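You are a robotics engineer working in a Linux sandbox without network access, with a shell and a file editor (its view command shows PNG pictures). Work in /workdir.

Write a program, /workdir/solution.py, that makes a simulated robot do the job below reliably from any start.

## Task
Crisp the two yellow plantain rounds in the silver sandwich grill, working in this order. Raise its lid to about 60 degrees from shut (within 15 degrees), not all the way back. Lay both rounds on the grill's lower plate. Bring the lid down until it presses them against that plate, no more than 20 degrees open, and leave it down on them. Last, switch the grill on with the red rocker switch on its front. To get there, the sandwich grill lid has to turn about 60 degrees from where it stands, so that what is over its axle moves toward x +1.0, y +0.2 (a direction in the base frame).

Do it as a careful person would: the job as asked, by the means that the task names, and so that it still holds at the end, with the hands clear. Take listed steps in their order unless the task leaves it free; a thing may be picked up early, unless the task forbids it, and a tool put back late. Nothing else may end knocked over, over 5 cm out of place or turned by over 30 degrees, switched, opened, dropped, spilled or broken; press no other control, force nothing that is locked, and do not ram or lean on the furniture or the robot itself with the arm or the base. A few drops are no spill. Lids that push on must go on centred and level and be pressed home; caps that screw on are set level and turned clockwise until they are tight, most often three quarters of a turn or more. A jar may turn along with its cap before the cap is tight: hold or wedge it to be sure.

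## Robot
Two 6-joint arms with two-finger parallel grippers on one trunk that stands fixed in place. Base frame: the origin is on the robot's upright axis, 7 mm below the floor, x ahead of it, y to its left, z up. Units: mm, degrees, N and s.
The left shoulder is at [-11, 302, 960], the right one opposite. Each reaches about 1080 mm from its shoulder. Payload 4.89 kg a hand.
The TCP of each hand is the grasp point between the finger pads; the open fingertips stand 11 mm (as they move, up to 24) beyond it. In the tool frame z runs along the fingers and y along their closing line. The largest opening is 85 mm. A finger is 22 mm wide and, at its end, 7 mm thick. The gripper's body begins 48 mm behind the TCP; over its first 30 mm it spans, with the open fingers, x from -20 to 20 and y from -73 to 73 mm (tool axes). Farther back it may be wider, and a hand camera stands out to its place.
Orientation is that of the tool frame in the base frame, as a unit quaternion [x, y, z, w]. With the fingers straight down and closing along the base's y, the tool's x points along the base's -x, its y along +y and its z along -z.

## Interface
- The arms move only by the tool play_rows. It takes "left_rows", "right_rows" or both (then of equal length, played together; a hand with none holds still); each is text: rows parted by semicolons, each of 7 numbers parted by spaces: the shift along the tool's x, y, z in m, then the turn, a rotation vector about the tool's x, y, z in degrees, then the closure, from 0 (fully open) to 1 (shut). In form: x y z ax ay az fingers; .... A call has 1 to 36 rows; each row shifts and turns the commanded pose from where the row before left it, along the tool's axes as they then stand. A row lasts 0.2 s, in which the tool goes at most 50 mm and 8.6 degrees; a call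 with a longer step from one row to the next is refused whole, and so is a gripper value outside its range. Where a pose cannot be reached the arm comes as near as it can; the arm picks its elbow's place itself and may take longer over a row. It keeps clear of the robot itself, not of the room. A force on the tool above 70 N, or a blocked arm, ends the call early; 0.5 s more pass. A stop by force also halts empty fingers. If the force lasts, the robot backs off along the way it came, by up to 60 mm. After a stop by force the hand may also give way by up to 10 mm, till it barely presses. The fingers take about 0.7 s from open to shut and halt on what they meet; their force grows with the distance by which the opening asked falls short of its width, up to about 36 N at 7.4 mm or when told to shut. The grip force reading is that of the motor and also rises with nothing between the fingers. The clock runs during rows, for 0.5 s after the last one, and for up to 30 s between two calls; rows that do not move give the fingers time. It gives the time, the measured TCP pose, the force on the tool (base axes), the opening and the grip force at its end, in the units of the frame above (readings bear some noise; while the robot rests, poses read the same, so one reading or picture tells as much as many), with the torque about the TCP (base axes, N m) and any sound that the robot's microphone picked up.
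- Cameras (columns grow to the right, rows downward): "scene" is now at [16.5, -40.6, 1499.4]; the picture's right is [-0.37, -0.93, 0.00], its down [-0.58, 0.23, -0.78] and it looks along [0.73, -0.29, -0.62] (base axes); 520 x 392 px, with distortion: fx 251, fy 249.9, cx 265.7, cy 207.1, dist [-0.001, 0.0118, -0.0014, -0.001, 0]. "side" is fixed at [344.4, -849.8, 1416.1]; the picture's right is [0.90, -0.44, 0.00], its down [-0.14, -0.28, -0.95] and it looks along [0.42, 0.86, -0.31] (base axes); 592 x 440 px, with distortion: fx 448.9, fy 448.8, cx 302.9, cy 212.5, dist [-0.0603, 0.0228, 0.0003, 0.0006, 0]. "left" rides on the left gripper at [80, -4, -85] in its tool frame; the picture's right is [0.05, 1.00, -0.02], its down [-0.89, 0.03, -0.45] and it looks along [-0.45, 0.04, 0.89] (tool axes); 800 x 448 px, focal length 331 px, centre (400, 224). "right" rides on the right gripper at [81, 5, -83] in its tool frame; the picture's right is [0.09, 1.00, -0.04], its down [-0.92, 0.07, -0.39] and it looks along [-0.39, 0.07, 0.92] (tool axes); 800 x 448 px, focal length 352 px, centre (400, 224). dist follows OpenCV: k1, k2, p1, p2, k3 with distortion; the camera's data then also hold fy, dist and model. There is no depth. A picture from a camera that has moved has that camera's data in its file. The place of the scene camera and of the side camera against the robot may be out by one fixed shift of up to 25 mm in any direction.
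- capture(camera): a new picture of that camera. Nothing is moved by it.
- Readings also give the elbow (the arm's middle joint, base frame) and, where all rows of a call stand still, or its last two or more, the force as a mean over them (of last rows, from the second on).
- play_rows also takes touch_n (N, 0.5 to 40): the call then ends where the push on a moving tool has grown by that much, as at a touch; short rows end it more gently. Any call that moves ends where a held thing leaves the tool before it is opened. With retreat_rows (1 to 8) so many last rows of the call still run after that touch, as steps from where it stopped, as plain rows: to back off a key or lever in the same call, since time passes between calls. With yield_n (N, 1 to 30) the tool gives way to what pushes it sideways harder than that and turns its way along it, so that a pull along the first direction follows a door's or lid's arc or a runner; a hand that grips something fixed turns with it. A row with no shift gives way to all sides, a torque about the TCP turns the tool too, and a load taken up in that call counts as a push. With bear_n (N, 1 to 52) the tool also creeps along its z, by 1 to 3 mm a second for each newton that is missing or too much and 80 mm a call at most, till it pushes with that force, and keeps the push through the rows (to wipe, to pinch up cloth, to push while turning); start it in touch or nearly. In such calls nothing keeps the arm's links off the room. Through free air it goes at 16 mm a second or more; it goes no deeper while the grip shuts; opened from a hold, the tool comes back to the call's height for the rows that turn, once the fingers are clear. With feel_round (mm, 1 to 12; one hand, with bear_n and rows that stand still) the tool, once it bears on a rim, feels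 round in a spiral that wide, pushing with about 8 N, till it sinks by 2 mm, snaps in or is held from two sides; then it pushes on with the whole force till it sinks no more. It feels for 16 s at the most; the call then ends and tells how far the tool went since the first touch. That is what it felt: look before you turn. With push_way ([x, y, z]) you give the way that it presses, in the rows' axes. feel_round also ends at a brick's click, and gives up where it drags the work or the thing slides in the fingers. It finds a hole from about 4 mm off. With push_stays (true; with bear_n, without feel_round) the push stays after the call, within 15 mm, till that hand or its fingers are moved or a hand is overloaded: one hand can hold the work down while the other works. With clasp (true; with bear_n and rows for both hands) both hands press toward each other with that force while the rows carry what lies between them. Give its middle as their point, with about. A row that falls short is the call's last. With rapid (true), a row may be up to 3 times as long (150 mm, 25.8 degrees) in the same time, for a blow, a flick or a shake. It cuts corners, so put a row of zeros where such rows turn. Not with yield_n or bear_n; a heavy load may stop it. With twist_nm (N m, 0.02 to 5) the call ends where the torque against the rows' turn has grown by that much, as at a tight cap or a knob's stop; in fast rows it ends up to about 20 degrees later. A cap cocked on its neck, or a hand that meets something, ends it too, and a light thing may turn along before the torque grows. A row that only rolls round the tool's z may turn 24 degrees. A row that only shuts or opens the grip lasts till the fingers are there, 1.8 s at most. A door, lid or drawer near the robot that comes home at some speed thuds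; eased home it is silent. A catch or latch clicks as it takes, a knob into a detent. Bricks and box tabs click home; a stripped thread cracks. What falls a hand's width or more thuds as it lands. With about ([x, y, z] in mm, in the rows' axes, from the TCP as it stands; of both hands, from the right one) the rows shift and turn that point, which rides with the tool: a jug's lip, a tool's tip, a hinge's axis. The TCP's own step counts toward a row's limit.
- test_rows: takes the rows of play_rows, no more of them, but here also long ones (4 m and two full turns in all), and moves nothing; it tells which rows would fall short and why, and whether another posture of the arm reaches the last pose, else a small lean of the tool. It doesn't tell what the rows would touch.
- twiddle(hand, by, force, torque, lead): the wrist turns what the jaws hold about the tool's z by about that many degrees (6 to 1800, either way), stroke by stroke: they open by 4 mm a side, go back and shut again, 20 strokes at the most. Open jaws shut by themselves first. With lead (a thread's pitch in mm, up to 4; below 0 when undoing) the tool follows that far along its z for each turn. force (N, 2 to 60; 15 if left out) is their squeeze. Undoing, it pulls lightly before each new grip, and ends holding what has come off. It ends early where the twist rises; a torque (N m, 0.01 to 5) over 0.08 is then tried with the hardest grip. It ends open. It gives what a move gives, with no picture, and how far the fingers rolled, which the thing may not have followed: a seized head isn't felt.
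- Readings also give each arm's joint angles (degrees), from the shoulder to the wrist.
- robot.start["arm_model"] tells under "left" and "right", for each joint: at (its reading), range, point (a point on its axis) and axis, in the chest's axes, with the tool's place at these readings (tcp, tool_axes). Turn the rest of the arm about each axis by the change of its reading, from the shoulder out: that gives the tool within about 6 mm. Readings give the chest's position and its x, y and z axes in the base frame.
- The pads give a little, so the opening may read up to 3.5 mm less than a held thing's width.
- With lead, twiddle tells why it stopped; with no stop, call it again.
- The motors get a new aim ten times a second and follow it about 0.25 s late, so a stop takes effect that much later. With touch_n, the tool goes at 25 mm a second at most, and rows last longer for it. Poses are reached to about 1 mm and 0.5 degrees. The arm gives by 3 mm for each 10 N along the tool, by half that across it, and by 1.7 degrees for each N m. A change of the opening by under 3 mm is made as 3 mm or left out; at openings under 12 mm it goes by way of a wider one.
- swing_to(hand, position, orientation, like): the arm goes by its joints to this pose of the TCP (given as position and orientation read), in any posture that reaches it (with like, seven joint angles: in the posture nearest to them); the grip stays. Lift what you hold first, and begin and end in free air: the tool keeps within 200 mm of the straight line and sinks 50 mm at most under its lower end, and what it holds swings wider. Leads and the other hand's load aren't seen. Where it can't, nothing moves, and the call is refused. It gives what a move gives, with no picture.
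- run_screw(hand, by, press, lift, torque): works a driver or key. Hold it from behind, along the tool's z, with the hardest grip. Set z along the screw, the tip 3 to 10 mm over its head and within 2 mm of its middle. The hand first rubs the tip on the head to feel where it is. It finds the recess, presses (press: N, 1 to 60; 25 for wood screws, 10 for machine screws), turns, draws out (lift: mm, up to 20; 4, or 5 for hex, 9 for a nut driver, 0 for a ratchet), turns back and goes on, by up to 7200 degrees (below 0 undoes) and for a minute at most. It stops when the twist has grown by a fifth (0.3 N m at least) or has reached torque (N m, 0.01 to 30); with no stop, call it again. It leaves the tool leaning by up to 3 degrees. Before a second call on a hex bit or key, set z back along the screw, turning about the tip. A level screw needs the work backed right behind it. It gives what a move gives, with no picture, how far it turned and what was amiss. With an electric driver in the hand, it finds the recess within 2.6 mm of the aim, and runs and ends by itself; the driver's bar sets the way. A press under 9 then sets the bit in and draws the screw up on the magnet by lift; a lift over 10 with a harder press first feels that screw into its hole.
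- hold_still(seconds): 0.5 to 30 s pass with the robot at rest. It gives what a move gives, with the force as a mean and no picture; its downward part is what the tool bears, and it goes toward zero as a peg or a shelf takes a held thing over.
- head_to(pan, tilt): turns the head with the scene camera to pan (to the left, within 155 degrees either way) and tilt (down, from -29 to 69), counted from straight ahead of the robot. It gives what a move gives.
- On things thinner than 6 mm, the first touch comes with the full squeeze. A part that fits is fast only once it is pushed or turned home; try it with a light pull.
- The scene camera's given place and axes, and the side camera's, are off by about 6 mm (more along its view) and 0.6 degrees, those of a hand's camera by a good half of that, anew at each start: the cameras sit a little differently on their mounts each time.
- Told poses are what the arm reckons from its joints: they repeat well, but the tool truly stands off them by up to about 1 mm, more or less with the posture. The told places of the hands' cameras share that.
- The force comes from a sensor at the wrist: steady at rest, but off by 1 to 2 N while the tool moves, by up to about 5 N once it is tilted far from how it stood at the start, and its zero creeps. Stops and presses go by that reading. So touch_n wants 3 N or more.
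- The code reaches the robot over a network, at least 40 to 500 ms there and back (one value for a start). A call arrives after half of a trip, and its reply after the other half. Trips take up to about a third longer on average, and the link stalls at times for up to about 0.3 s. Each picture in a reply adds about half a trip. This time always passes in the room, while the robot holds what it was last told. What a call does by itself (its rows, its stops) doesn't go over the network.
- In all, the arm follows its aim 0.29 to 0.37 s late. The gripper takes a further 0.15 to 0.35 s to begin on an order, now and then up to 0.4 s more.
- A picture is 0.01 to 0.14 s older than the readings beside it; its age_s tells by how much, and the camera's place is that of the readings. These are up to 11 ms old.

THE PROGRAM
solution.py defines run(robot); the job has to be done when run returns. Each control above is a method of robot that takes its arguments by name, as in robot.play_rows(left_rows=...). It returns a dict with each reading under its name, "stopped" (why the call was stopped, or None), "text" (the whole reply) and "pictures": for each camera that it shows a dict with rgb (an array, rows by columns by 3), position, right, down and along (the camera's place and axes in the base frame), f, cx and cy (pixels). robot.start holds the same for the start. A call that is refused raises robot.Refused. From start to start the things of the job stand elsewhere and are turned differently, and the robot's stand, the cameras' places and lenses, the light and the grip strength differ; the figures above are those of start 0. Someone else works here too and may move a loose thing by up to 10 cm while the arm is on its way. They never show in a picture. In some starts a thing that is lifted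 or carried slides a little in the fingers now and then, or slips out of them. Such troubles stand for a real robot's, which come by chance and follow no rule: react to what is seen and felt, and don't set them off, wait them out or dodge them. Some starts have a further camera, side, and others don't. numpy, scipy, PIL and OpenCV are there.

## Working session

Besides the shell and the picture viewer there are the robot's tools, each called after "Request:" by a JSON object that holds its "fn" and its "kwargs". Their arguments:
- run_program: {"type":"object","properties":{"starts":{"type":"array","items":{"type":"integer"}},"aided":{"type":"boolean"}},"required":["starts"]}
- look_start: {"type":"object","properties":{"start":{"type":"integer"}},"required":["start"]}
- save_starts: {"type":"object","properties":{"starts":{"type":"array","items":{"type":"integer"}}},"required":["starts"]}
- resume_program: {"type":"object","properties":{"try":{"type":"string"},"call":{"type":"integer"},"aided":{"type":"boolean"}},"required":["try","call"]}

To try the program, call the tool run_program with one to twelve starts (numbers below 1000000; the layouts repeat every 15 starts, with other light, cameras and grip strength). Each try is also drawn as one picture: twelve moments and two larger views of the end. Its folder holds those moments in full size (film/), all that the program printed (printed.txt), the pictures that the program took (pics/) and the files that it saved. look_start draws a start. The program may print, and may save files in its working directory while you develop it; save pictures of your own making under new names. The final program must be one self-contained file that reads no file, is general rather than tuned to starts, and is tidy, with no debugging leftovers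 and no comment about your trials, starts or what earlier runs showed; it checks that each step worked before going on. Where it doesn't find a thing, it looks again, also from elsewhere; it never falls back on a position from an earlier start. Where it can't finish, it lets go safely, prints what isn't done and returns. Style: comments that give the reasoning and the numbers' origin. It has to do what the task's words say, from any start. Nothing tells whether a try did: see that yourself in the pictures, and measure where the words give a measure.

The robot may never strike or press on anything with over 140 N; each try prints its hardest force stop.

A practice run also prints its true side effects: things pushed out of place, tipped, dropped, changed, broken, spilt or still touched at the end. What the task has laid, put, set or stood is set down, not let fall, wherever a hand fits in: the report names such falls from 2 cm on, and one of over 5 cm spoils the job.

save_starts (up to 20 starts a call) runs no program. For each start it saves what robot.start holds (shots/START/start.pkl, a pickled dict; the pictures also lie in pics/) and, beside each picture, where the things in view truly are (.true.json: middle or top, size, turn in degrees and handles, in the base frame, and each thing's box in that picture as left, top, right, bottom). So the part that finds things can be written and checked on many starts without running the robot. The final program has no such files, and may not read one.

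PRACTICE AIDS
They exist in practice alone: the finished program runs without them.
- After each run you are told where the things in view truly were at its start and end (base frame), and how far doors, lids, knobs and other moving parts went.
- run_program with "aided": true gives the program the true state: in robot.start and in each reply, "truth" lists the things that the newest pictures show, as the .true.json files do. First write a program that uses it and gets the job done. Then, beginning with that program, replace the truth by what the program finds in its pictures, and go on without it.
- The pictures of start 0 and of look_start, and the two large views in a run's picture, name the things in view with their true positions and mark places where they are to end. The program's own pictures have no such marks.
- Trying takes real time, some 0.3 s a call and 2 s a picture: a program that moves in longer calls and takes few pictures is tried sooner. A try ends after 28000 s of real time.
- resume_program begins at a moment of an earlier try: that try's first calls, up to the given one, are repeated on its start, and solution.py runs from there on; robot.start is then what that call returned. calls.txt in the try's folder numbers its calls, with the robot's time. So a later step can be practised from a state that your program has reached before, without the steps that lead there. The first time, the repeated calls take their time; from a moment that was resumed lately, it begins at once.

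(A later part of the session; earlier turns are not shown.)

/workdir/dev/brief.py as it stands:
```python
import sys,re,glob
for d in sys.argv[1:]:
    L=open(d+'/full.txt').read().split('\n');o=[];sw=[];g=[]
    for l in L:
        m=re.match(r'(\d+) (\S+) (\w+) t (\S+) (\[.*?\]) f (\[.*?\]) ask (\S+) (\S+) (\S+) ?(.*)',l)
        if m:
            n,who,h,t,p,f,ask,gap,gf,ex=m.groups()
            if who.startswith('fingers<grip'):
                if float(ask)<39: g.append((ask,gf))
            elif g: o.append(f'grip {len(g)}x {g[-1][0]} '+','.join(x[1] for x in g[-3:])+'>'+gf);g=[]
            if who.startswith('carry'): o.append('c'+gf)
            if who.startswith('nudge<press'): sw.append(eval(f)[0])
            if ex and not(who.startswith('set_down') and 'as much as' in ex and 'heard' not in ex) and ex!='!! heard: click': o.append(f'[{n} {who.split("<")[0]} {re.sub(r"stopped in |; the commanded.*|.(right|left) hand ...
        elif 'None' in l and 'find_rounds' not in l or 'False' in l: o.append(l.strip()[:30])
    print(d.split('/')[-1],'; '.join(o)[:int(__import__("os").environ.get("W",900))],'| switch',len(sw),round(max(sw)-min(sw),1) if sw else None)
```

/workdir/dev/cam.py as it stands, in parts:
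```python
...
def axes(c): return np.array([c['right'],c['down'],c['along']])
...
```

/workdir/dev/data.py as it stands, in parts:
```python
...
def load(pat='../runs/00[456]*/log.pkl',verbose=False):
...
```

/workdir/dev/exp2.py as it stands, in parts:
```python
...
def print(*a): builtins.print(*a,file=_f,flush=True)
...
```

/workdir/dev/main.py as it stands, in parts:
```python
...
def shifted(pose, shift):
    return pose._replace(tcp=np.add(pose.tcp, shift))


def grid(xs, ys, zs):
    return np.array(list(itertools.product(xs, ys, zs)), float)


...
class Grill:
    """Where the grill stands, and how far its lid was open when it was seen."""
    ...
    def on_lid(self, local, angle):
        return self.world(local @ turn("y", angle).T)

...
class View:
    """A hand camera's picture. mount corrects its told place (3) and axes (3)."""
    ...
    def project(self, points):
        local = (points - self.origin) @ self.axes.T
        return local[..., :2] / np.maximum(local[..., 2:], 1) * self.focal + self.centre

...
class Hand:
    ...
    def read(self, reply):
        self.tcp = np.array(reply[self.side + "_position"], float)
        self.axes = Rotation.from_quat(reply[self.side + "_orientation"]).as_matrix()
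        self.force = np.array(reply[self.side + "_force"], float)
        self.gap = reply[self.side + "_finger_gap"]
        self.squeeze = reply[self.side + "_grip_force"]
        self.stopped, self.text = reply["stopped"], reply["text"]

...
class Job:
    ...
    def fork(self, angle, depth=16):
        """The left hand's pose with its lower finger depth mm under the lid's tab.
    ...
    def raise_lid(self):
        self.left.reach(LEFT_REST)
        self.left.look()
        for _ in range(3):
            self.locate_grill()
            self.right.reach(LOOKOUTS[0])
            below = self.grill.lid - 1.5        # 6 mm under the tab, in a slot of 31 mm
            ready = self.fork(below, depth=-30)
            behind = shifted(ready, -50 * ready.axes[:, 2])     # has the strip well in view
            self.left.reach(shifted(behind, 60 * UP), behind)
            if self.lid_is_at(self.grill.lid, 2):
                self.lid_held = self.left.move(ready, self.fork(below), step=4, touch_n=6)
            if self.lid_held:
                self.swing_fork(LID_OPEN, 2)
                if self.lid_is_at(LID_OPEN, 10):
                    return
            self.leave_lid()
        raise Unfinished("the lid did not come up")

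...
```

```bash
cd /workdir && sed -n 328,490p dev/main.py
```

```text
            if np.median(warmth[window][patch]) < ground + 0.3:
                continue
            strength = red[window] - np.exp(ground) * blue[window]
            for part in parts(patch):
                hull = outline(strength * part, patch & part, window, 0.4)
                if hull is not None:
                    yield hull


# A round as seen: its middle, its size against BARREL and the outline's misfit in mm.
Round = namedtuple("Round", "centre size misfit")


def fit_round(view, hull, guess, ways):
    """The round that best gives this outline, moved from guess along two ways only.

    At a flat angle its top mirrors the wall and drops out of the outline, hence the
    loss that lets go of outliers.
    """
    seen, scale = extent(hull), view.pixel_size(guess)

    def misfit(values):
        shape = guess + values[:2] @ ways + BARREL * (1 + values[2])
        return np.r_[(extent(view.project(shape)) - seen) * scale, [10 * values[2]] * 4]

    rough = least_squares(misfit, np.zeros(3)).x * (1, 1, 0)
    fit = least_squares(misfit, rough, loss="cauchy", f_scale=0.7)
    return Round(guess + fit.x[:2] @ ways, 1 + fit.x[2], np.abs(fit.fun).mean())


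def ground_under(local):
    """The height of what bears a round with its middle over this point of the grill."""
    x, y = local[0], abs(local[1])
    if -192 < x < 0 and y < 125:
        return PLATE_Z
    if (-206 < x < 0 and y < 125) or (GRILL_FRONT < x < 0 and y < 40 and local[2] > LEDGE_Z):
        return LEDGE_Z
    return COUNTER_Z


def find_rounds(view, grill):
    """The rounds in view that lie on the counter or the grill, the clearest first."""
    found = []
    for hull, ground in itertools.product(yellow_marks(view), (COUNTER_Z, LEDGE_Z, PLATE_Z)):
        guess = view.at_height(middle(hull), grill.hinge[2] + ground + ROUND_HALF)
        if ground_under(grill.local(guess)) == ground and norm(guess - view.origin) < 900:
            found.append(fit_round(view, hull, guess, np.eye(3)[:2]))
    rounds = []
    for piece in sorted(found, key=lambda piece: piece.misfit):
        # Rounds fit to 0.3 mm, or 0.8 if partly hidden; patches of wood to 1.4 at best.
        if (piece.misfit < 1.1 and 0.8 < piece.size < 1.2
                and all(norm(piece.centre - other.centre) > 25 for other in rounds)):
            rounds.append(piece)
    return rounds[:2]


def find_held_round(view, expected, across):
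    """The round in the fingers, which may hang lower than expected, or None."""
    pixel, scale = view.project(expected), view.pixel_size(expected)
    fits = [fit_round(view, hull, expected, np.array([across, UP]))
            for hull in yellow_marks(view) if norm(middle(hull) - pixel) * scale < 25]
    # The pads end 15 mm under its top edge; one left on the counter seems 24 mm lower.
    fits = [fit for fit in fits
            if norm(fit.centre - expected) < 16 and fit.size > 0.75 and fit.misfit < 2.5]
    return min(fits, key=lambda fit: fit.misfit, default=None)


# ---------------------------------------------------------------- moving

class Hand:
    """One arm with its gripper and camera, moved by poses in the base frame."""

    def __init__(self, robot, side):
        self.robot, self.side, self.opening = robot, side, WIDE
        self.read(robot.start)
        self.first = robot.start["pictures"][side], Pose(self.tcp, self.axes, self.gap)
        self.greys = [self.first[0]["rgb"].mean(2)]
        self.mount = np.zeros(6)

    def read(self, reply):
        self.tcp = np.array(reply[self.side + "_position"], float)
        self.axes = Rotation.from_quat(reply[self.side + "_orientation"]).as_matrix()
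        self.force = np.array(reply[self.side + "_force"], float)
        self.gap = reply[self.side + "_finger_gap"]
        self.squeeze = reply[self.side + "_grip_force"]
        self.stopped, self.text = reply["stopped"], reply["text"]

    def move(self, *path, step=40, **options):
        """Go straight from pose to pose, step mm a row. True if the hand got there."""
        rows, tcp, axes = [], self.tcp, self.axes
        for pose in path:
            self.opening = self.opening if pose.opening is None else pose.opening
            shift = np.subtract(pose.tcp, tcp)
            swing = Rotation.from_matrix(axes.T @ pose.axes).as_rotvec(degrees=True)
            count = int(np.ceil(max(norm(shift) / step, norm(swing) / 8, 1)))
            for k in range(count):
                now = axes @ Rotation.from_rotvec(swing * k / count, degrees=True).as_matrix()
                row = [*(shift @ now / count / 1000), *(swing / count), 1 - self.opening / WIDE]
                rows.append(" ".join(f"{value:.6f}" for value in row))
            tcp, axes = pose.tcp, pose.axes
        for first in range(0, len(rows), 36):
            text = "; ".join(rows[first:first + 36])
            self.read(self.robot.play_rows(**{self.side + "_rows": text}, **options))
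            if self.stopped or "out of reach" in self.text:
                break
        return not self.stopped and norm(self.tcp - tcp) < 4

    def reach(self, *path, **options):
        """As move, for a way that has to be gone; a miss is made good once."""
        if not self.move(*path, **options) and not self.move(path[-1], touch_n=10):
            raise Unfinished(f"the {self.side} arm fell short ({self.stopped or 'out of reach'})")

    def nudge(self, shift, **options):
        return self.move(Pose(self.tcp + shift, self.axes), **options)

    def fingers(self, opening):
        self.move(Pose(self.tcp, self.axes, opening))

    def look(self):
        """A new view. The first few with open fingers also fix how the camera sits."""
        picture = self.robot.capture(camera=self.side)["pictures"][self.side]
        if len(self.greys) < 3 and self.gap > WIDE - 0.5:
            self.greys.append(picture["rgb"].mean(2))
            self.mount = fit_mount(*self.first, np.mean(self.greys, 0))
        return View(picture, self.mount)


# ---------------------------------------------------------------- the job

LID_OPEN = 60

# Poses at about the height where the hands begin, well over the counter and short of
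# the wall cabinets. From the first lookout the whole counter is in view.
LEFT_REST = Pose((400, 200, 1250), tool(-20, 20), WIDE)
LOOKOUTS = [Pose(place, tool(heading, tilt), WIDE) for place, heading, tilt in (
    ((400, -300, 1280), 5, 15), ((420, -250, 1280), 8, 28), ((470, -150, 1230), 15, 15),
    ((470, -420, 1230), -20, 15), ((400, -330, 1280), 0, 0), ((500, -350, 1200), 30, 30))]

# The lean keeps the wrist in front of the raised lid; with more, the camera would come
# down on the plate. The slant, from the right, keeps the wrist off the left hand.
LEAN, SLANT = 30, 35
# Side by side and equally far from the hinge, so that the lid bears on both.
PLACES_X, PLACES_Y = -125, (30, -35)


class Job:
    def __init__(self, robot):
        self.left, self.right = Hand(robot, "left"), Hand(robot, "right")
        self.grill = None
        self.lid_held = False
        self.round_held = False
        self.reaches = []       # (place, heading) of each reach for a round so far

    # -- finding the grill

    def front_view(self):
        """Look from 20 cm before the grill, whence its marks fix it to about 1 mm."""
        self.right.reach(Pose(self.grill.world((-300, 0, 90)), tool(self.grill.yaw, 35), WIDE))
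        return self.right.look()

    def close_in(self):
        """Measure the grill from its front. Gives that view, or None if it isn't there."""
        for _ in range(3):
```

```bash
cd /workdir && W=3000 python3 dev/brief.py runs/018_*; cat dev/stress.py; for r in runs/018_*; do grep -n NOPICK $r/printed.txt; done
```

```text
018_start111 grip 7x 34.9 0.3,0.5,1.2>1.2; grip 10x 34.4 0.4,0.4,1.5>1.4; grip 9x 34.7 0.9,0.3,1.2>1.8; grip 9x 34.6 0.3,0.9,1.3>1.2; grip 9x 34.8 1.1,0.3,1.4>1.2; grip 7x 35.3 0.1,0.0,1.3>0.6; grip 8x 35.0 0.2,0.8,1.0>0.6; grip 8x 35.0 0.3,0.2,1.6>1.0; grip 9x 34.6 0.9,0.2,1.4>1.3; grip 8x 35.2 0.2,0.5,0.8>1.0; grip 13x 34.0 1.1,0.8,0.7>0.7; grip 7x 35.5 0.8,0.2,0.9>1.1; grip 10x 34.2 0.7,0.8,0.8>0.7; grip 7x 35.3 0.8,0.8,0.9>0.3; grip 10x 34.6 0.8,0.5,1.3>0.7; grip 9x 34.9 0.5,0.3,1.0>1.6; grip 9x 34.9 1.0,0.6,1.2>1.6; grip 10x 34.7 0.0,0.9,1.2>0.9; grip 11x 34.3 1.0,0.6,0.8>0.8; grip 11x 34.3 0.3,0.4,1.1>1.1; grip 11x 34.2 0.3,0.3,1.2>1.6; grip 7x 34.8 0.2,0.3,1.6>1.1; grip 11x 34.9 0.5,0.3,1.4>1.2 | switch 0 None
018_start127 grip 9x 34.8 1.0,0.0,1.6>1.0; grip 8x 34.7 0.2,0.6,1.9>1.9; grip 9x 34.7 0.7,0.5,2.0>1.6; grip 8x 34.7 0.1,0.9,2.5>1.8; grip 7x 34.8 0.0,1.1,1.2>0.8; grip 4x 35.4 0.1,0.1,1.4>0.8; grip 10x 34.2 0.2,0.9,1.5>1.4; grip 5x 35.7 0.2,1.1,1.2>0.9; grip 10x 34.3 0.1,0.1,1.6>1.4; grip 8x 35.3 0.7,0.4,1.4>1.2; grip 8x 35.1 0.8,0.8,1.5>1.7; grip 6x 35.5 0.4,0.2,1.6>1.1; grip 6x 35.0 0.2,0.2,1.4>1.6; grip 6x 35.6 0.1,0.1,1.5>1.1; grip 10x 34.3 0.9,0.3,1.6>1.0; grip 3x 35.7 0.2,0.1,1.4>1.1; grip 11x 34.1 0.0,1.0,0.9>1.1; grip 6x 34.8 0.1,0.1,1.4>0.9; grip 10x 34.3 1.1,0.7,0.7>0.5; grip 10x 35.0 0.2,0.5,1.5>1.5; grip 9x 35.2 0.1,0.9,1.2>0.8; grip 7x 35.1 0.1,0.0,1.7>1.1; grip 8x 34.9 0.2,0.7,1.0>0.9 | switch 0 None
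018_start301 grip 9x 34.3 1.1,0.7,2.1>1.6; grip 8x 34.7 0.0,0.8,1.2>0.4; grip 8x 34.7 0.7,0.2,1.8>0.9; grip 9x 34.7 0.5,1.0,1.5>1.5; grip 9x 34.9 0.5,0.1,1.3>1.7; grip 11x 34.5 0.6,0.2,1.1>0.3; grip 6x 35.3 0.8,0.7,0.8>0.7; grip 12x 34.1 0.8,0.5,0.6>0.3; grip 5x 35.6 0.9,0.6,0.9>0.5; grip 8x 35.0 0.7,0.4,1.5>0.9; grip 8x 35.2 0.4,0.6,0.8>0.0; grip 8x 34.7 0.8,0.8,1.5>1.4; grip 6x 35.2 0.8,1.1,0.9>0.9; grip 9x 35.1 0.0,0.8,0.9>0.8; grip 7x 35.0 0.5,0.1,0.9>1.1; grip 12x 34.3 0.7,0.6,1.0>1.0; grip 8x 34.7 0.7,0.0,0.9>0.8; grip 10x 34.3 0.0,0.9,1.1>0.7; grip 9x 34.4 0.5,0.4,0.9>1.6; grip 10x 34.3 0.8,0.7,1.1>1.0; grip 7x 35.1 0.2,0.3,1.1>1.0; grip 9x 34.4 1.3,0.4,1.6>1.5; grip 6x 35.3 0.4,0.0,1.3>1.0; grip 8x 34.7 0.0,0.0,1.4>1.1 | switch 0 None
018_start309 grip 9x 34.3 1.1,0.8,1.6>1.6; grip 11x 34.1 0.5,0.4,1.0>0.2; grip 9x 34.4 1.0,0.9,1.2>1.8; grip 8x 35.1 0.0,0.0,1.1>1.6; grip 8x 34.8 0.4,0.2,1.0>1.1; grip 8x 34.9 0.8,0.6,0.9>1.0; grip 11x 34.6 0.7,0.1,1.5>1.8; grip 9x 34.9 0.5,0.5,0.9>1.0; grip 6x 35.4 0.5,0.5,1.8>1.1; grip 7x 35.2 1.0,0.0,1.4>1.5; grip 8x 34.9 0.6,0.6,1.2>1.3; grip 12x 34.4 0.5,0.7,1.0>0.3; grip 6x 35.7 0.2,0.8,1.2>1.1; grip 9x 34.4 0.3,0.1,1.3>1.5; grip 7x 35.3 0.7,0.2,1.2>1.7; grip 9x 34.3 0.5,0.4,1.5>1.1; grip 6x 35.1 0.2,0.1,1.8>1.4; grip 10x 34.6 1.1,0.8,1.7>1.1; grip 7x 35.3 0.4,0.1,1.0>1.2; grip 5x 35.5 0.1,0.7,1.2>0.7; grip 10x 34.8 0.5,0.6,1.6>1.3; grip 7x 34.9 0.1,0.5,1.2>0.6; grip 9x 34.4 0.9,0.7,1.6>1.4; grip 10x 34.3 1.0,0.0,1.3>1.4 | switch 0 None


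def run(robot):
    job = Job(robot); rng = np.random.default_rng(int(robot.start['left_position'][0] * 10))
    job.left.reach(LEFT_REST); job.locate_grill(); g = job.grill; R = job.right
    rounds = job.search_counter(); out = []
    base = job.choose_heading
    spots = [(-400, -60), (-400, -200)]
    rounds.sort(key=lambda r: -r.centre[1])
    for n in range(24):
        k = n % len(rounds); piece = rounds[k]; job.reaches = []
        job.choose_heading = lambda p, o: base(p, o) + (rng.uniform(-25, 25) if n > 1 else 0)
        ok = job.pick(piece, [r for r in rounds if r is not piece]); held = None
        if ok:
            z = g.local(job.in_tips())[2]
            if any(norm(r.centre[:2] - g.world((*spots[k], 0))[:2]) < 75 for r in rounds if r is not piece): spots[k] = (-320, spots[k][1])
            arrived = R.move(*(job.holding(g.world(p)) for p in ((-300, -100, z), (-420, -130, z), (*spots[k], z))), step=25)
            held = job.see_held()
            if held:
                job.set_down(held.centre)
                rounds[k] = piece._replace(centre=np.r_[held.centre[:2], piece.centre[2]])
        out.append('ok' if held else 'LOST' if ok else 'NOPICK')
        R.nudge(50 * UP)
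        if not held:
            rounds = sorted(job.search_counter(), key=lambda r: -r.centre[1])
            if not rounds: break
    print(' '.join(out))
1:ok NOPICK ok ok ok ok ok ok ok ok ok ok ok ok ok ok ok ok ok ok ok ok ok ok
1:NOPICK ok ok ok ok ok ok ok ok ok ok ok ok ok ok ok ok ok ok ok ok ok ok ok
```

```bash
cd /workdir && grep -n "find_rounds" runs/018_start111/full.txt | head -8 | cut -c1-200; echo; grep -n "find_rounds" runs/018_start127/full.txt | head -6 | cut -c1-200
cat > dev/margin.py <<'E'
import pickle,glob,numpy as np,main as M
from scipy.spatial.transform import Rotation
np.set_printoptions(suppress=True,precision=0)
cams=[]
for f in sorted(glob.glob('/workdir/shots/*/start.pkl'))+sorted(glob.glob('/workdir/runs/017*/calls.pkl')):
    S=pickle.load(open(f,'rb'))
    if isinstance(S,list): S=S[0][2]
    p=S['pictures']['left'];A=Rotation.from_quat(S['left_orientation']).as_matrix();t=np.array(S['left_position'])
    cams.append(((np.array(p['position'])-t)@A,[np.array(p[k])@A for k in('right','down','along')],p['f']))
pickle.dump(cams,open('/tmp/cams.pkl','wb'))
print(len(cams),[round(c[2]) for c in cams])
E
cd dev && python3 margin.py
cat > margin2.py <<'E'
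import pickle,numpy as np,main as M
np.set_printoptions(suppress=True,precision=0)
cams=pickle.load(open('/tmp/cams.pkl','rb'))
j=M.Job.__new__(M.Job);j.grill=M.Grill(np.zeros(3),0)
for back,side,up in ((0,0,0),(50,0,0),(50,30,0),(50,40,0),(50,-30,0),(30,40,0),(0,40,0),(50,60,0)):
    ready=j.fork(-1.5,-30);P=M.shifted(ready,ready.axes@(side,0,-back)+up*M.UP)
    lo=[];hi=[]
    for o,ax,f in cams:
        pic=dict(position=P.tcp+P.axes@o,right=P.axes@ax[0],down=P.axes@ax[1],along=P.axes@ax[2],f=f,cx=400,cy=224,rgb=None)
        v=M.View(pic,np.zeros(6));px=v.project(np.array([j.grill.on_lid(M.grid([-212.8],(52,68),(-1,42)),a) for a in (-2,0,2)])).reshape(-1,2)
        lo.append(px.min(0));hi.append(px.max(0))
    print(back,side,up,'tcp',P.tcp,'cam',v.origin,np.min(lo,0),np.max(hi,0))
E
python3 margin2.py
```

```text
12:      = find_rounds [R[ 616.5 -372.5  922.1] 0.999 0.292, R[ 554.8 -230.5  922.1] 1.005 0.345] (0.2s)
15:      = find_rounds [R[ 617.8 -372.5  922.1] 1.003 0.213, R[ 555.4 -230.4  922.1] 0.997 0.248] (0.3s)
18:      = find_rounds [R[ 618.3 -372.8  922.1] 0.999 0.202, R[ 555.7 -230.2  922.1] 0.997 0.301] (0.3s)
44:      = find_rounds [R[ 617.8 -372.   922.1] 1.007 0.201] (0.1s)
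47:      = find_rounds [R[ 637.3 -324.4  922.1] 1.001 0.192] (0.1s)
51:      = find_rounds [R[ 638.  -321.2  922.1] 1.008 0.212, R[ 607.6 -176.6  922.1] 1.009 0.283] (0.2s)
54:      = find_rounds [R[ 638.3 -321.7  922.1] 1.003 0.215, R[ 608.5 -177.2  922.1] 0.993 0.25] (0.3s)
57:      = find_rounds [R[ 609.3 -177.1  922.1] 0.997 0.243, R[ 639.2 -322.4  922.1] 1.003 0.247] (0.3s)

12:      = find_rounds [R[ 486.3 -272.1  928.5] 1.003 0.244, R[590.4  -3.4 928.5] 0.983 0.446] (0.2s)
15:      = find_rounds [R[594.7  -1.1 928.5] 0.992 0.282] (0.1s)
18:      = find_rounds [R[563.6 -22.6 928.5] 0.992 0.319] (0.2s)
22:      = find_rounds [R[537.6 -42.2 928.5] 0.991 0.245, R[ 487.1 -273.4  928.5] 1.011 0.273] (0.2s)
25:      = find_rounds [R[ 488.7 -271.4  928.5] 1.006 0.218, R[538.9 -40.4 928.5] 0.974 0.374] (0.3s)
28:      = find_rounds [R[ 488.3 -271.5  928.5] 0.995 0.199, R[537.9 -41.6 928.5] 0.948 0.307] (0.3s)
32 [331, 305, 280, 306, 294, 336, 332, 348, 328, 316, 317, 301, 282, 324, 348, 299, 305, 295, 309, 279, 346, 337, 298, 283, 318, 339, 284, 288, 279, 292, 335, 343]
0 0 0 tcp [-254.   13.   62.] cam [-270.  132.   75.] [273. -14.] [496. 198.]
50 0 0 tcp [-288.   41.   86.] cam [-304.  160.   99.] [311.   0.] [469. 169.]
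50 30 0 tcp [-273.   66.   76.] cam [-290.  185.   89.] [316.  80.] [461. 227.]
50 40 0 tcp [-269.   74.   72.] cam [-285.  193.   86.] [318. 103.] [460. 247.]
50 -30 0 tcp [-302.   17.   95.] cam [-318.  136.  109.] [304. -99.] [484. 103.]
30 40 0 tcp [-255.   62.   63.] cam [-272.  182.   76.] [308. 112.] [467. 268.]
0 40 0 tcp [-235.   45.   49.] cam [-251.  164.   62.] [288. 131.] [484. 311.]
50 60 0 tcp [-259.   90.   66.] cam [-276.  210.   79.] [321. 146.] [460. 285.]
```

```bash
cd /workdir/dev && python3 - <<'E'
s=open('main.py').read()
old="""            behind = shifted(ready, -50 * ready.axes[:, 2])     # has the strip well in view
"""
new="""            behind = shifted(ready, ready.axes @ (30, 0, -50))  # has the strip well in view
"""
assert old in s
open('main.py','w').write(s.replace(old,new))
E
cat main.py tail_dev.py > ../solution.py
```

```text
(no output)
```

Request:
{"fn": "run_program", "kwargs": {"starts": [402,403,404,405,410,412]}}

```text
start 402: the program ran to its end; ended at 186 s after 100 calls; force stops 0; side effects: none; picture: runs/019_start402/film.png
truly, at the start (base frame, mm): sandwich grill lid middle [808.0, -213.0, 1004.0], turned to -0.0 degrees (shut 0.0, open 100.0); fried plantain round middle [561.0, -356.0, 926.0], turned -32.0 degrees; fried plantain round middle [583.0, -193.0, 926.0], turned -72.0 degrees; sandwich grill switch middle [710.0, -299.0, 943.0], turned to -7.0 degrees (shut -7.0, open 7.0)
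truly, at the end (base frame, mm): sandwich grill lid middle [810.0, -213.0, 1015.0], turned to 5.4 degrees (shut 0.0, open 100.0); fried plantain round middle [797.0, -185.0, 985.0], turned -4.0 degrees; fried plantain round middle [798.0, -249.0, 985.0], turned -59.0 degrees; sandwich grill switch middle [710.0, -299.0, 943.0], turned to 7.0 degrees (shut -7.0, open 7.0); front right burner grate middle [524.0, 184.0, 926.0], turned -93.0 degrees; front right burner cap middle [524.0, 184.0, 925.0], turned -93.0 degrees; back right burner knob middle [369.0, 240.0, 839.0], turned to 0.0 degrees (shut 0.0, open 190.0); front right burner knob middle [364.0, 153.0, 839.0], turned to 0.0 degrees (shut 0.0, open 190.0)
truly, parts that move: sandwich grill lid turns from 0 (shut) to 100 (open) degrees: -0 at the start, -0 to 59.9 on the way, 5.4 at the end; sandwich grill switch turns from -7 (shut) to 7 (open) degrees: -7 at the start, -7 to 7 on the way, 7 at the end; back right burner knob turns from 0 (shut) to 190 (open) degrees: 0 at the start, 0 to 0 on the way, 0 at the end; front right burner knob turns from 0 (shut) to 190 (open) degrees: 0 at the start, 0 to 0 on the way, 0 at the end; coffee maker switch turns from -7 (shut) to 7 (open) degrees: -7 at the start, -7 to -7 on the way, -7 at the end; coffee maker lid turns from 0 (shut) to 100 (open) degrees: -0 at the start, -0 to -0 on the way, -0 at the end
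Done: the lid lies on both rounds at 5 degrees, the lamp is lit.

start 403: the program ran to its end; ended at 162 s after 99 calls; force stops 0; side effects: none; picture: runs/019_start403/film.png
truly, at the start (base frame, mm): sandwich grill lid middle [803.0, -148.0, 998.0], turned to -0.0 degrees (shut 0.0, open 100.0); fried plantain round middle [613.0, -312.0, 919.0], turned -92.0 degrees; fried plantain round middle [523.0, -297.0, 919.0], turned 116.0 degrees; sandwich grill switch middle [718.0, -247.0, 936.0], turned to -7.0 degrees (shut -7.0, open 7.0)
truly, at the end (base frame, mm): sandwich grill lid middle [805.0, -148.0, 1009.0], turned to 5.5 degrees (shut 0.0, open 100.0); fried plantain round middle [797.0, -184.0, 979.0], turned -58.0 degrees; fried plantain round middle [788.0, -120.0, 979.0], turned 145.0 degrees; sandwich grill switch middle [718.0, -247.0, 936.0], turned to 7.0 degrees (shut -7.0, open 7.0); front right burner grate middle [466.0, 201.0, 920.0], turned -84.0 degrees; front right burner cap middle [466.0, 201.0, 918.0], turned -84.0 degrees; front right burner knob middle [313.0, 154.0, 832.0], turned to 0.0 degrees (shut 0.0, open 190.0); back right burner knob middle [307.0, 241.0, 832.0], turned to 0.0 degrees (shut 0.0, open 190.0); back right burner grate middle [701.0, 229.0, 920.0], turned -88.0 degrees; back right burner cap middle [701.0, 228.0, 918.0], turned -88.0 degrees
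truly, parts that move: sandwich grill lid turns from 0 (shut) to 100 (open) degrees: -0 at the start, -0 to 60 on the way, 5.5 at the end; sandwich grill switch turns from -7 (shut) to 7 (open) degrees: -7 at the start, -7 to 7 on the way, 7 at the end; front right burner knob turns from 0 (shut) to 190 (open) degrees: 0 at the start, 0 to 0 on the way, 0 at the end; back right burner knob turns from 0 (shut) to 190 (open) degrees: 0 at the start, 0 to 0 on the way, 0 at the end; coffee maker switch turns from -7 (shut) to 7 (open) degrees: -7 at the start, -7 to -7 on the way, -7 at the end; coffee maker lid turns from 0 (shut) to 100 (open) degrees: -0 at the start, -0 to -0 on the way, -0 at the end
Done: the lid lies on both rounds at 5 degrees, the lamp is lit.

start 404: the program ran to its end; ended at 165 s after 96 calls; force stops 0; side effects: none; picture: runs/019_start404/film.png
truly, at the start (base frame, mm): sandwich grill lid middle [883.0, -144.0, 994.0], turned to -0.0 degrees (shut 0.0, open 100.0); fried plantain round middle [748.0, -554.0, 916.0], turned 117.0 degrees; fried plantain round middle [718.0, -401.0, 916.0], turned -8.0 degrees; sandwich grill switch middle [799.0, -243.0, 933.0], turned to -7.0 degrees (shut -7.0, open 7.0)
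truly, at the end (base frame, mm): sandwich grill lid middle [887.0, -143.0, 1005.0], turned to 5.5 degrees (shut 0.0, open 100.0); fried plantain round middle [877.0, -178.0, 975.0], turned 174.0 degrees; sandwich grill plate top [891.0, -142.0, 963.0], turned -80.0 degrees; fried plantain round middle [868.0, -116.0, 976.0], turned 36.0 degrees; sandwich grill switch middle [802.0, -244.0, 933.0], turned to 7.0 degrees (shut -7.0, open 7.0); front right burner grate middle [532.0, 214.0, 916.0], turned -97.0 degrees; front right burner cap middle [532.0, 214.0, 915.0], turned -97.0 degrees; back right burner knob middle [382.0, 239.0, 829.0], turned to 0.0 degrees (shut 0.0, open 190.0); front right burner knob middle [389.0, 153.0, 829.0], turned to 0.0 degrees (shut 0.0, open 190.0)
truly, parts that move: sandwich grill lid turns from 0 (shut) to 100 (open) degrees: -0 at the start, -0 to 59.7 on the way, 5.5 at the end; sandwich grill switch turns from -7 (shut) to 7 (open) degrees: -7 at the start, -7 to 7 on the way, 7 at the end; back right burner knob turns from 0 (shut) to 190 (open) degrees: 0 at the start, 0 to 0 on the way, 0 at the end; front right burner knob turns from 0 (shut) to 190 (open) degrees: 0 at the start, 0 to 0 on the way, 0 at the end; coffee maker switch turns from -7 (shut) to 7 (open) degrees: -7 at the start, -7 to -7 on the way, -7 at the end; coffee maker lid turns from 0 (shut) to 100 (open) degrees: -0 at the start, -0 to -0 on the way, -0 at the end; microwave door turns from 0 (shut) to 100 (open) degrees: 0 at the start, 0 to 0 on the way, 0 at the end; left hot plate knob turns from 0 (shut) to 180 (open) degrees: 0 at the start, 0 to 0 on the way, 0 at the end
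Done: the lid lies on both rounds at 5 degrees, the lamp is lit.

start 405: the program ran to its end; ended at 145 s after 87 calls; force stops 0; side effects: none; picture: runs/019_start405/film.png
truly, at the start (base frame, mm): sandwich grill lid middle [853.0, -76.0, 1009.0], turned to -0.0 degrees (shut 0.0, open 100.0); fried plantain round middle [703.0, -337.0, 930.0], turned -4.0 degrees; fried plantain round middle [648.0, 21.0, 930.0], turned -90.0 degrees; sandwich grill switch middle [771.0, -177.0, 948.0], turned to -7.0 degrees (shut -7.0, open 7.0); front right burner grate middle [511.0, 275.0, 931.0], turned -86.0 degrees; front right burner cap middle [511.0, 274.0, 929.0], turned -86.0 degrees
truly, at the end (base frame, mm): sandwich grill lid middle [855.0, -76.0, 1020.0], turned to 5.5 degrees (shut 0.0, open 100.0); fried plantain round middle [850.0, -113.0, 990.0], turned 33.0 degrees; sandwich grill plate top [860.0, -75.0, 977.0], turned -80.0 degrees; fried plantain round middle [838.0, -48.0, 990.0], turned -81.0 degrees; sandwich grill switch middle [771.0, -177.0, 947.0], turned to 7.0 degrees (shut -7.0, open 7.0); front right burner grate middle [511.0, 275.0, 931.0], turned -86.0 degrees; front right burner cap middle [511.0, 274.0, 929.0], turned -86.0 degrees; front right burner knob middle [356.0, 213.0, 843.0], turned to 0.0 degrees (shut 0.0, open 190.0); back right burner knob middle [347.0, 300.0, 843.0], turned to 0.0 degrees (shut 0.0, open 190.0)
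truly, parts that move: sandwich grill lid turns from 0 (shut) to 100 (open) degrees: -0 at the start, -0 to 59.9 on the way, 5.5 at the end; sandwich grill switch turns from -7 (shut) to 7 (open) degrees: -7 at the start, -7 to 7 on the way, 7 at the end; front right burner knob turns from 0 (shut) to 190 (open) degrees: 0 at the start, 0 to 0 on the way, 0 at the end; back right burner knob turns from 0 (shut) to 190 (open) degrees: 0 at the start, 0 to 0 on the way, 0 at the end; coffee maker switch turns from -7 (shut) to 7 (open) degrees: -7 at the start, -7 to -7 on the way, -7 at the end; coffee maker lid turns from 0 (shut) to 100 (open) degrees: -0 at the start, -0 to -0 on the way, -0 at the end; microwave door turns from 0 (shut) to 100 (open) degrees: 0 at the start, 0 to 0 on the way, 0 at the end
Done: the lid lies on both rounds at 5 degrees, the lamp is lit.

start 410: the program ran to its end; ended at 159 s after 86 calls; force stops 0; side effects: none; picture: runs/019_start410/film.png
truly, at the start (base frame, mm): sandwich grill lid middle [820.0, -78.0, 1005.0], turned to -0.0 degrees (shut 0.0, open 100.0); fried plantain round middle [677.0, -245.0, 926.0], turned -63.0 degrees; fried plantain round middle [552.0, 24.0, 926.0], turned 24.0 degrees; sandwich grill switch middle [740.0, -181.0, 943.0], turned to -7.0 degrees (shut -7.0, open 7.0); front right burner grate middle [468.0, 261.0, 927.0], turned -83.0 degrees; front right burner cap middle [468.0, 261.0, 925.0], turned -83.0 degrees
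truly, at the end (base frame, mm): sandwich grill lid middle [822.0, -78.0, 1016.0], turned to 5.6 degrees (shut 0.0, open 100.0); fried plantain round middle [817.0, -114.0, 986.0], turned -34.0 degrees; sandwich grill plate top [827.0, -77.0, 973.0], turned -79.0 degrees; fried plantain round middle [805.0, -50.0, 986.0], turned 29.0 degrees; sandwich grill switch middle [740.0, -181.0, 943.0], turned to 7.0 degrees (shut -7.0, open 7.0); front right burner grate middle [468.0, 261.0, 927.0], turned -83.0 degrees; front right burner cap middle [468.0, 261.0, 925.0], turned -83.0 degrees; front right burner knob middle [317.0, 201.0, 839.0], turned to 0.0 degrees (shut 0.0, open 190.0); back right burner knob middle [306.0, 287.0, 839.0], turned to 0.0 degrees (shut 0.0, open 190.0); back right burner grate middle [703.0, 280.0, 927.0], turned -82.0 degrees
truly, parts that move: sandwich grill lid turns from 0 (shut) to 100 (open) degrees: -0 at the start, -0 to 60.1 on the way, 5.6 at the end; sandwich grill switch turns from -7 (shut) to 7 (open) degrees: -7 at the start, -7 to 7 on the way, 7 at the end; front right burner knob turns from 0 (shut) to 190 (open) degrees: 0 at the start, 0 to 0 on the way, 0 at the end; back right burner knob turns from 0 (shut) to 190 (open) degrees: 0 at the start, 0 to 0 on the way, 0 at the end; coffee maker switch turns from -7 (shut) to 7 (open) degrees: -7 at the start, -7 to -7 on the way, -7 at the end; coffee maker lid turns from 0 (shut) to 100 (open) degrees: -0 at the start, -0 to -0 on the way, -0 at the end
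Done: the lid lies on both rounds at 6 degrees, the lamp is lit.

start 412: the program ran to its end; ended at 187 s after 101 calls; force stops 0; side effects: none; picture: runs/019_start412/film.png
truly, at the start (base frame, mm): sandwich grill lid middle [860.0, -157.0, 1006.0], turned to -0.0 degrees (shut 0.0, open 100.0); fried plantain round middle [489.0, -271.0, 928.0], turned 170.0 degrees; fried plantain round middle [595.0, -1.0, 928.0], turned -28.0 degrees; sandwich grill switch middle [766.0, -247.0, 945.0], turned to -7.0 degrees (shut -7.0, open 7.0)
truly, at the end (base frame, mm): sandwich grill lid middle [862.0, -157.0, 1018.0], turned to 5.6 degrees (shut 0.0, open 100.0); fried plantain round middle [850.0, -128.0, 988.0], turned -172.0 degrees; sandwich grill plate top [867.0, -156.0, 975.0], turned -87.0 degrees; fried plantain round middle [854.0, -191.0, 988.0], turned -27.0 degrees; sandwich grill switch middle [766.0, -247.0, 945.0], turned to 7.0 degrees (shut -7.0, open 7.0); front right burner grate middle [559.0, 228.0, 928.0], turned -91.0 degrees; front right burner cap middle [559.0, 228.0, 927.0], turned -91.0 degrees; front right burner knob middle [401.0, 190.0, 841.0], turned to 0.0 degrees (shut 0.0, open 190.0); back right burner knob middle [402.0, 277.0, 841.0], turned to 0.0 degrees (shut 0.0, open 190.0)
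truly, parts that move: sandwich grill lid turns from 0 (shut) to 100 (open) degrees: -0 at the start, -0 to 59.9 on the way, 5.6 at the end; sandwich grill switch turns from -7 (shut) to 7 (open) degrees: -7 at the start, -7 to 7 on the way, 7 at the end; front right burner knob turns from 0 (shut) to 190 (open) degrees: 0 at the start, 0 to 0 on the way, 0 at the end; back right burner knob turns from 0 (shut) to 190 (open) degrees: 0 at the start, 0 to 0 on the way, 0 at the end; coffee maker switch turns from -7 (shut) to 7 (open) degrees: -7 at the start, -7 to -7 on the way, -7 at the end; coffee maker lid turns from 0 (shut) to 100 (open) degrees: -0 at the start, -0 to -0 on the way, -0 at the end
Done: the lid lies on both rounds at 6 degrees, the lamp is lit.
```

```bash
cd /workdir && python3 dev/brief.py runs/019_*; grep -h "lid_angle" runs/019_*/full.txt | tr -s ' ' | tr '\n' ' '
```

```text
019_start402 grip 10x 34.6 0.8,0.4,0.8>0.2; c0.7; grip 8x 34.9 0.5,0.1,1.3>0.9; c0.9 | switch 7 7.8
019_start403 grip 8x 34.9 0.1,0.5,1.2>1.2; c1.3; grip 10x 34.2 0.6,0.8,1.4>1.3; c1.3 | switch 6 6.8
019_start404 grip 5x 35.4 0.1,0.1,1.4>1.2; c0.9; grip 9x 34.9 0.0,0.1,1.3>1.4; c1.2 | switch 11 13.6
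019_start405 grip 4x 35.6 0.0,0.0,1.7>0.0; c0.5; grip 8x 35.1 0.4,0.0,0.7>0.6; c0.8 | switch 6 6.6
019_start410 grip 4x 35.7 0.7,0.3,1.2>1.4; c1.1; grip 8x 34.5 0.1,1.1,1.5>1.2; c2.0 | switch 5 3.7
019_start412 grip 10x 34.9 0.3,0.1,1.3>1.4; c1.3; grip 9x 34.1 1.1,0.9,2.1>1.7; c1.3 | switch 6 6.2
 = lid_angle -0.25 (0.0s)  = lid_angle 60.0 (0.0s)  = lid_angle -0.25 (0.0s)  = lid_angle 60.0 (0.0s)  = lid_angle 0.25 (0.0s)  = lid_angle 60.0 (0.0s)  = lid_angle 0.0 (0.0s)  = lid_angle 60.0 (0.0s)  = lid_angle -0.5 (0.0s)  = lid_angle 59.75 (0.0s)  = lid_angle -0.25 (0.0s)  = lid_angle 59.75 (0.0s) 
```

View /workdir/runs/019_start404/film.png

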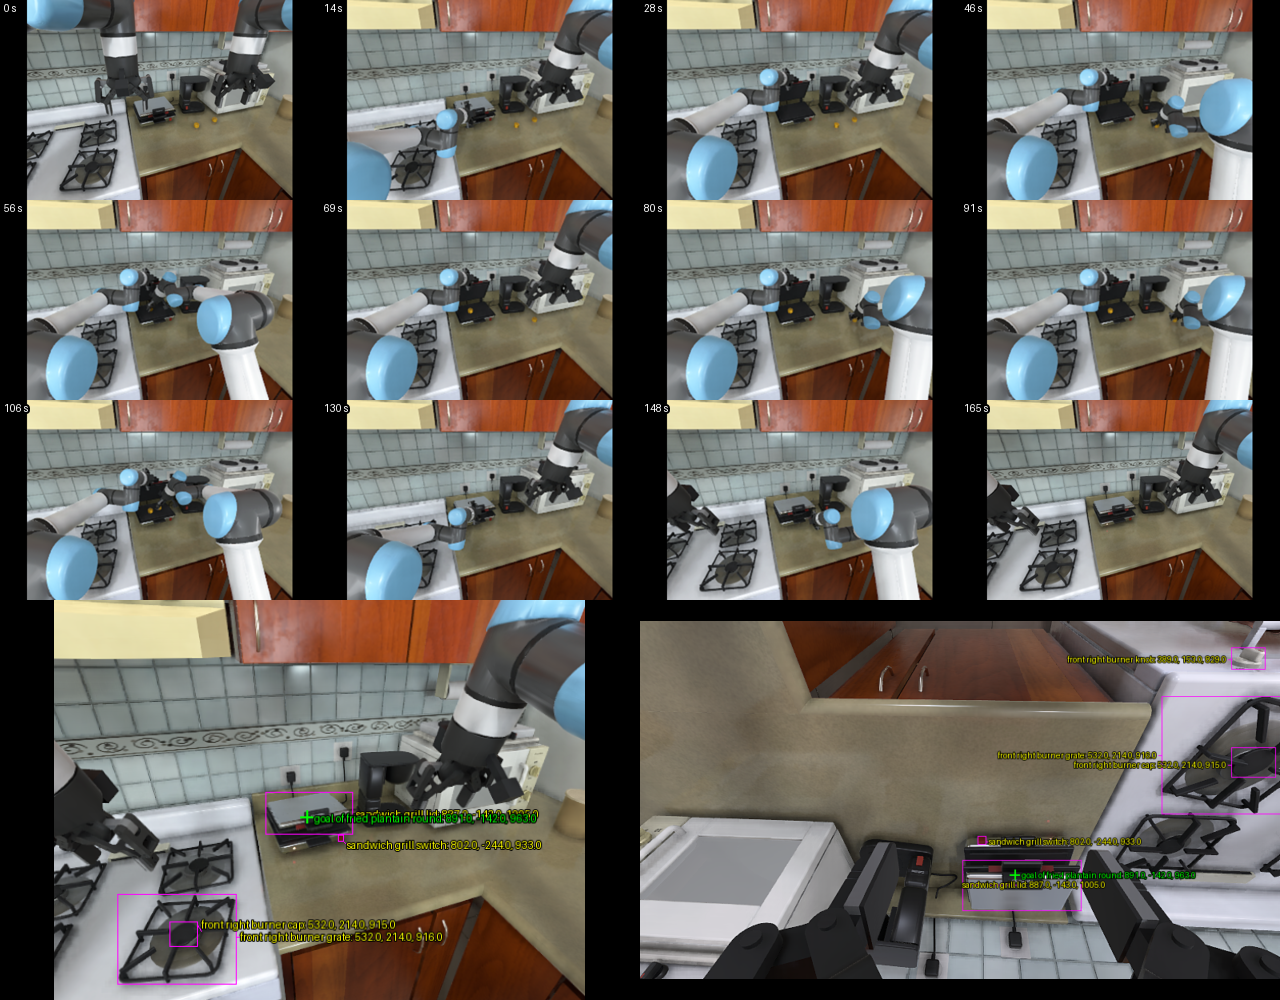

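```bash
cd /workdir && grep "press_rocker\|find_grill\|lamp" runs/019_start404/full.txt | cut -c1-150; echo; grep "press_rocker" runs/019_start402/full.txt | cut -c1-150; python3 dev/brief.py runs/017_* runs/014* runs/009* runs/008* | sed 's/ .*|/ /' | tr '\n' ';'
```

```text
      = find_grill G[ 989.7 -129.7  979.7] 8.92 lid 0.00 (0.0s)
      = find_grill G[ 995.4 -127.6  977.2] 8.94 lid 0.00 (0.0s)
      = find_grill G[ 995.6 -127.7  977.3] 8.94 lid 5.19 (0.0s)
79 press_rocker<switch_on right t 143.9 [762.1, -250.8, 936.5] f [-0.5, 0.6, 0.5] ask 0.0 0.0 34.4 
80 press_rocker<switch_on right t 145.1 [770.2, -249.1, 936.1] f [-0.7, 0.2, 0.0] ask 0.0 0.0 34.4 
81 nudge<press_rocker right t 146.0 [770.4, -249.5, 935.3] f [-0.8, 0.4, 0.3] ask 0.0 0.0 34.5 
82 nudge<press_rocker right t 147.0 [772.1, -248.9, 934.2] f [-0.5, 0.1, -0.1] ask 0.0 0.0 34.7 
83 nudge<press_rocker right t 147.9 [772.2, -248.9, 934.3] f [-0.5, 0.1, 0.4] ask 0.0 0.0 34.6 
84 nudge<press_rocker right t 148.9 [773.9, -248.6, 932.2] f [-2.0, -0.6, -1.8] ask 0.0 0.0 34.4 
85 nudge<press_rocker right t 149.8 [774.3, -248.6, 931.8] f [-3.5, 0.5, -3.6] ask 0.0 0.0 34.8 
86 nudge<press_rocker right t 150.8 [774.5, -248.6, 931.2] f [-5.2, -2.1, -3.1] ask 0.0 0.0 35.0 
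87 nudge<press_rocker right t 151.8 [774.5, -248.6, 931.2] f [-8.6, -1.8, -2.9] ask 0.0 0.0 35.2 
88 nudge<press_rocker right t 152.7 [774.5, -248.6, 931.1] f [-11.7, -1.6, -1.8] ask 0.0 0.0 34.4 
89 nudge<press_rocker right t 153.7 [775.2, -248.8, 931.0] f [-14.1, -4.0, 0.6] ask 0.0 0.0 33.7 
90 nudge<press_rocker right t 154.6 [775.7, -248.9, 931.0] f [-13.9, -3.9, 0.7] ask 0.0 0.0 34.2 
91 nudge<press_rocker right t 155.6 [778.3, -249.1, 930.2] f [-11.1, -2.9, 1.0] ask 0.0 0.0 34.6 !! heard: click
92 press_rocker<switch_on right t 157.1 [712.1, -257.1, 1015.0] f [0.2, -0.2, -0.7] ask 0.0 0.0 34.1 
      = find_grill G[ 997.5 -125.7  976.9] 9.61 lid 5.43 (0.0s)
      = lamp_is_lit True (0.0s)

87 press_rocker<switch_on right t 166.4 [673.3, -301.2, 946.4] f [-0.3, 1.1, 1.4] ask 0.0 0.0 35.2 
88 press_rocker<switch_on right t 167.9 [681.5, -300.4, 945.7] f [-0.6, 1.5, 0.8] ask 0.0 0.0 35.0 
89 nudge<press_rocker right t 169.1 [682.4, -300.9, 945.8] f [-0.6, 1.3, 0.9] ask 0.0 0.0 35.4 
90 nudge<press_rocker right t 170.2 [683.8, -300.3, 944.6] f [-0.4, 1.2, 1.0] ask 0.0 0.0 35.1 
91 nudge<press_rocker right t 171.4 [684.3, -300.6, 944.7] f [-1.9, 2.0, 1.2] ask 0.0 0.0 35.3 
92 nudge<press_rocker right t 172.5 [684.7, -300.6, 944.7] f [-3.8, -0.1, 2.7] ask 0.0 0.0 35.2 
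93 nudge<press_rocker right t 173.6 [685.1, -300.6, 944.6] f [-6.6, 0.8, 2.8] ask 0.0 0.0 34.7 
94 nudge<press_rocker right t 174.8 [685.7, -300.7, 944.5] f [-7.8, 1.9, 3.4] ask 0.0 0.0 35.1 
95 nudge<press_rocker right t 175.9 [686.4, -300.6, 943.6] f [-8.2, 0.7, 4.3] ask 0.0 0.0 34.9 !! heard: click
96 press_rocker<switch_on right t 177.7 [623.5, -301.5, 1024.3] f [0.1, 1.1, 0.7] ask 0.0 0.0 35.8 
017_start300  switch 6 4.2;017_start301  switch 4 10.1;017_start302  switch 6 4.7;017_start303  switch 6 4.9;017_start304  switch 6 6.5;017_start305  switch 7 7.6;017_start306  switch 5 2.5;017_start307  switch 6 7.0;017_start308  switch 7 6.1;017_start309  switch 4 3.5;017_start310  switch 5 1.8;017_start311  switch 5 3.7;014_start13  switch 5 3.3;014_start14  switch 6 6.9;014_start2  switch 5 1.9;014_start6  switch 6 4.1;014_start9  switch 5 2.4;009_start13  switch 5 3.4;009_start14  switch 6 6.4;009_start2  switch 5 3.4;009_start3  switch 6 7.7;009_start4  switch 6 4.4;009_start6  switch 0 None;009_start9  switch 4 1.8;008_start0  switch 5 3.7;008_start1  switch 5 6.1;008_start11  switch 7 7.4;008_start12  switch 5 5.5;008_start13  switch 5 3.3;008_start5  switch 7 5.0;008_start9  switch 0 None;
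```

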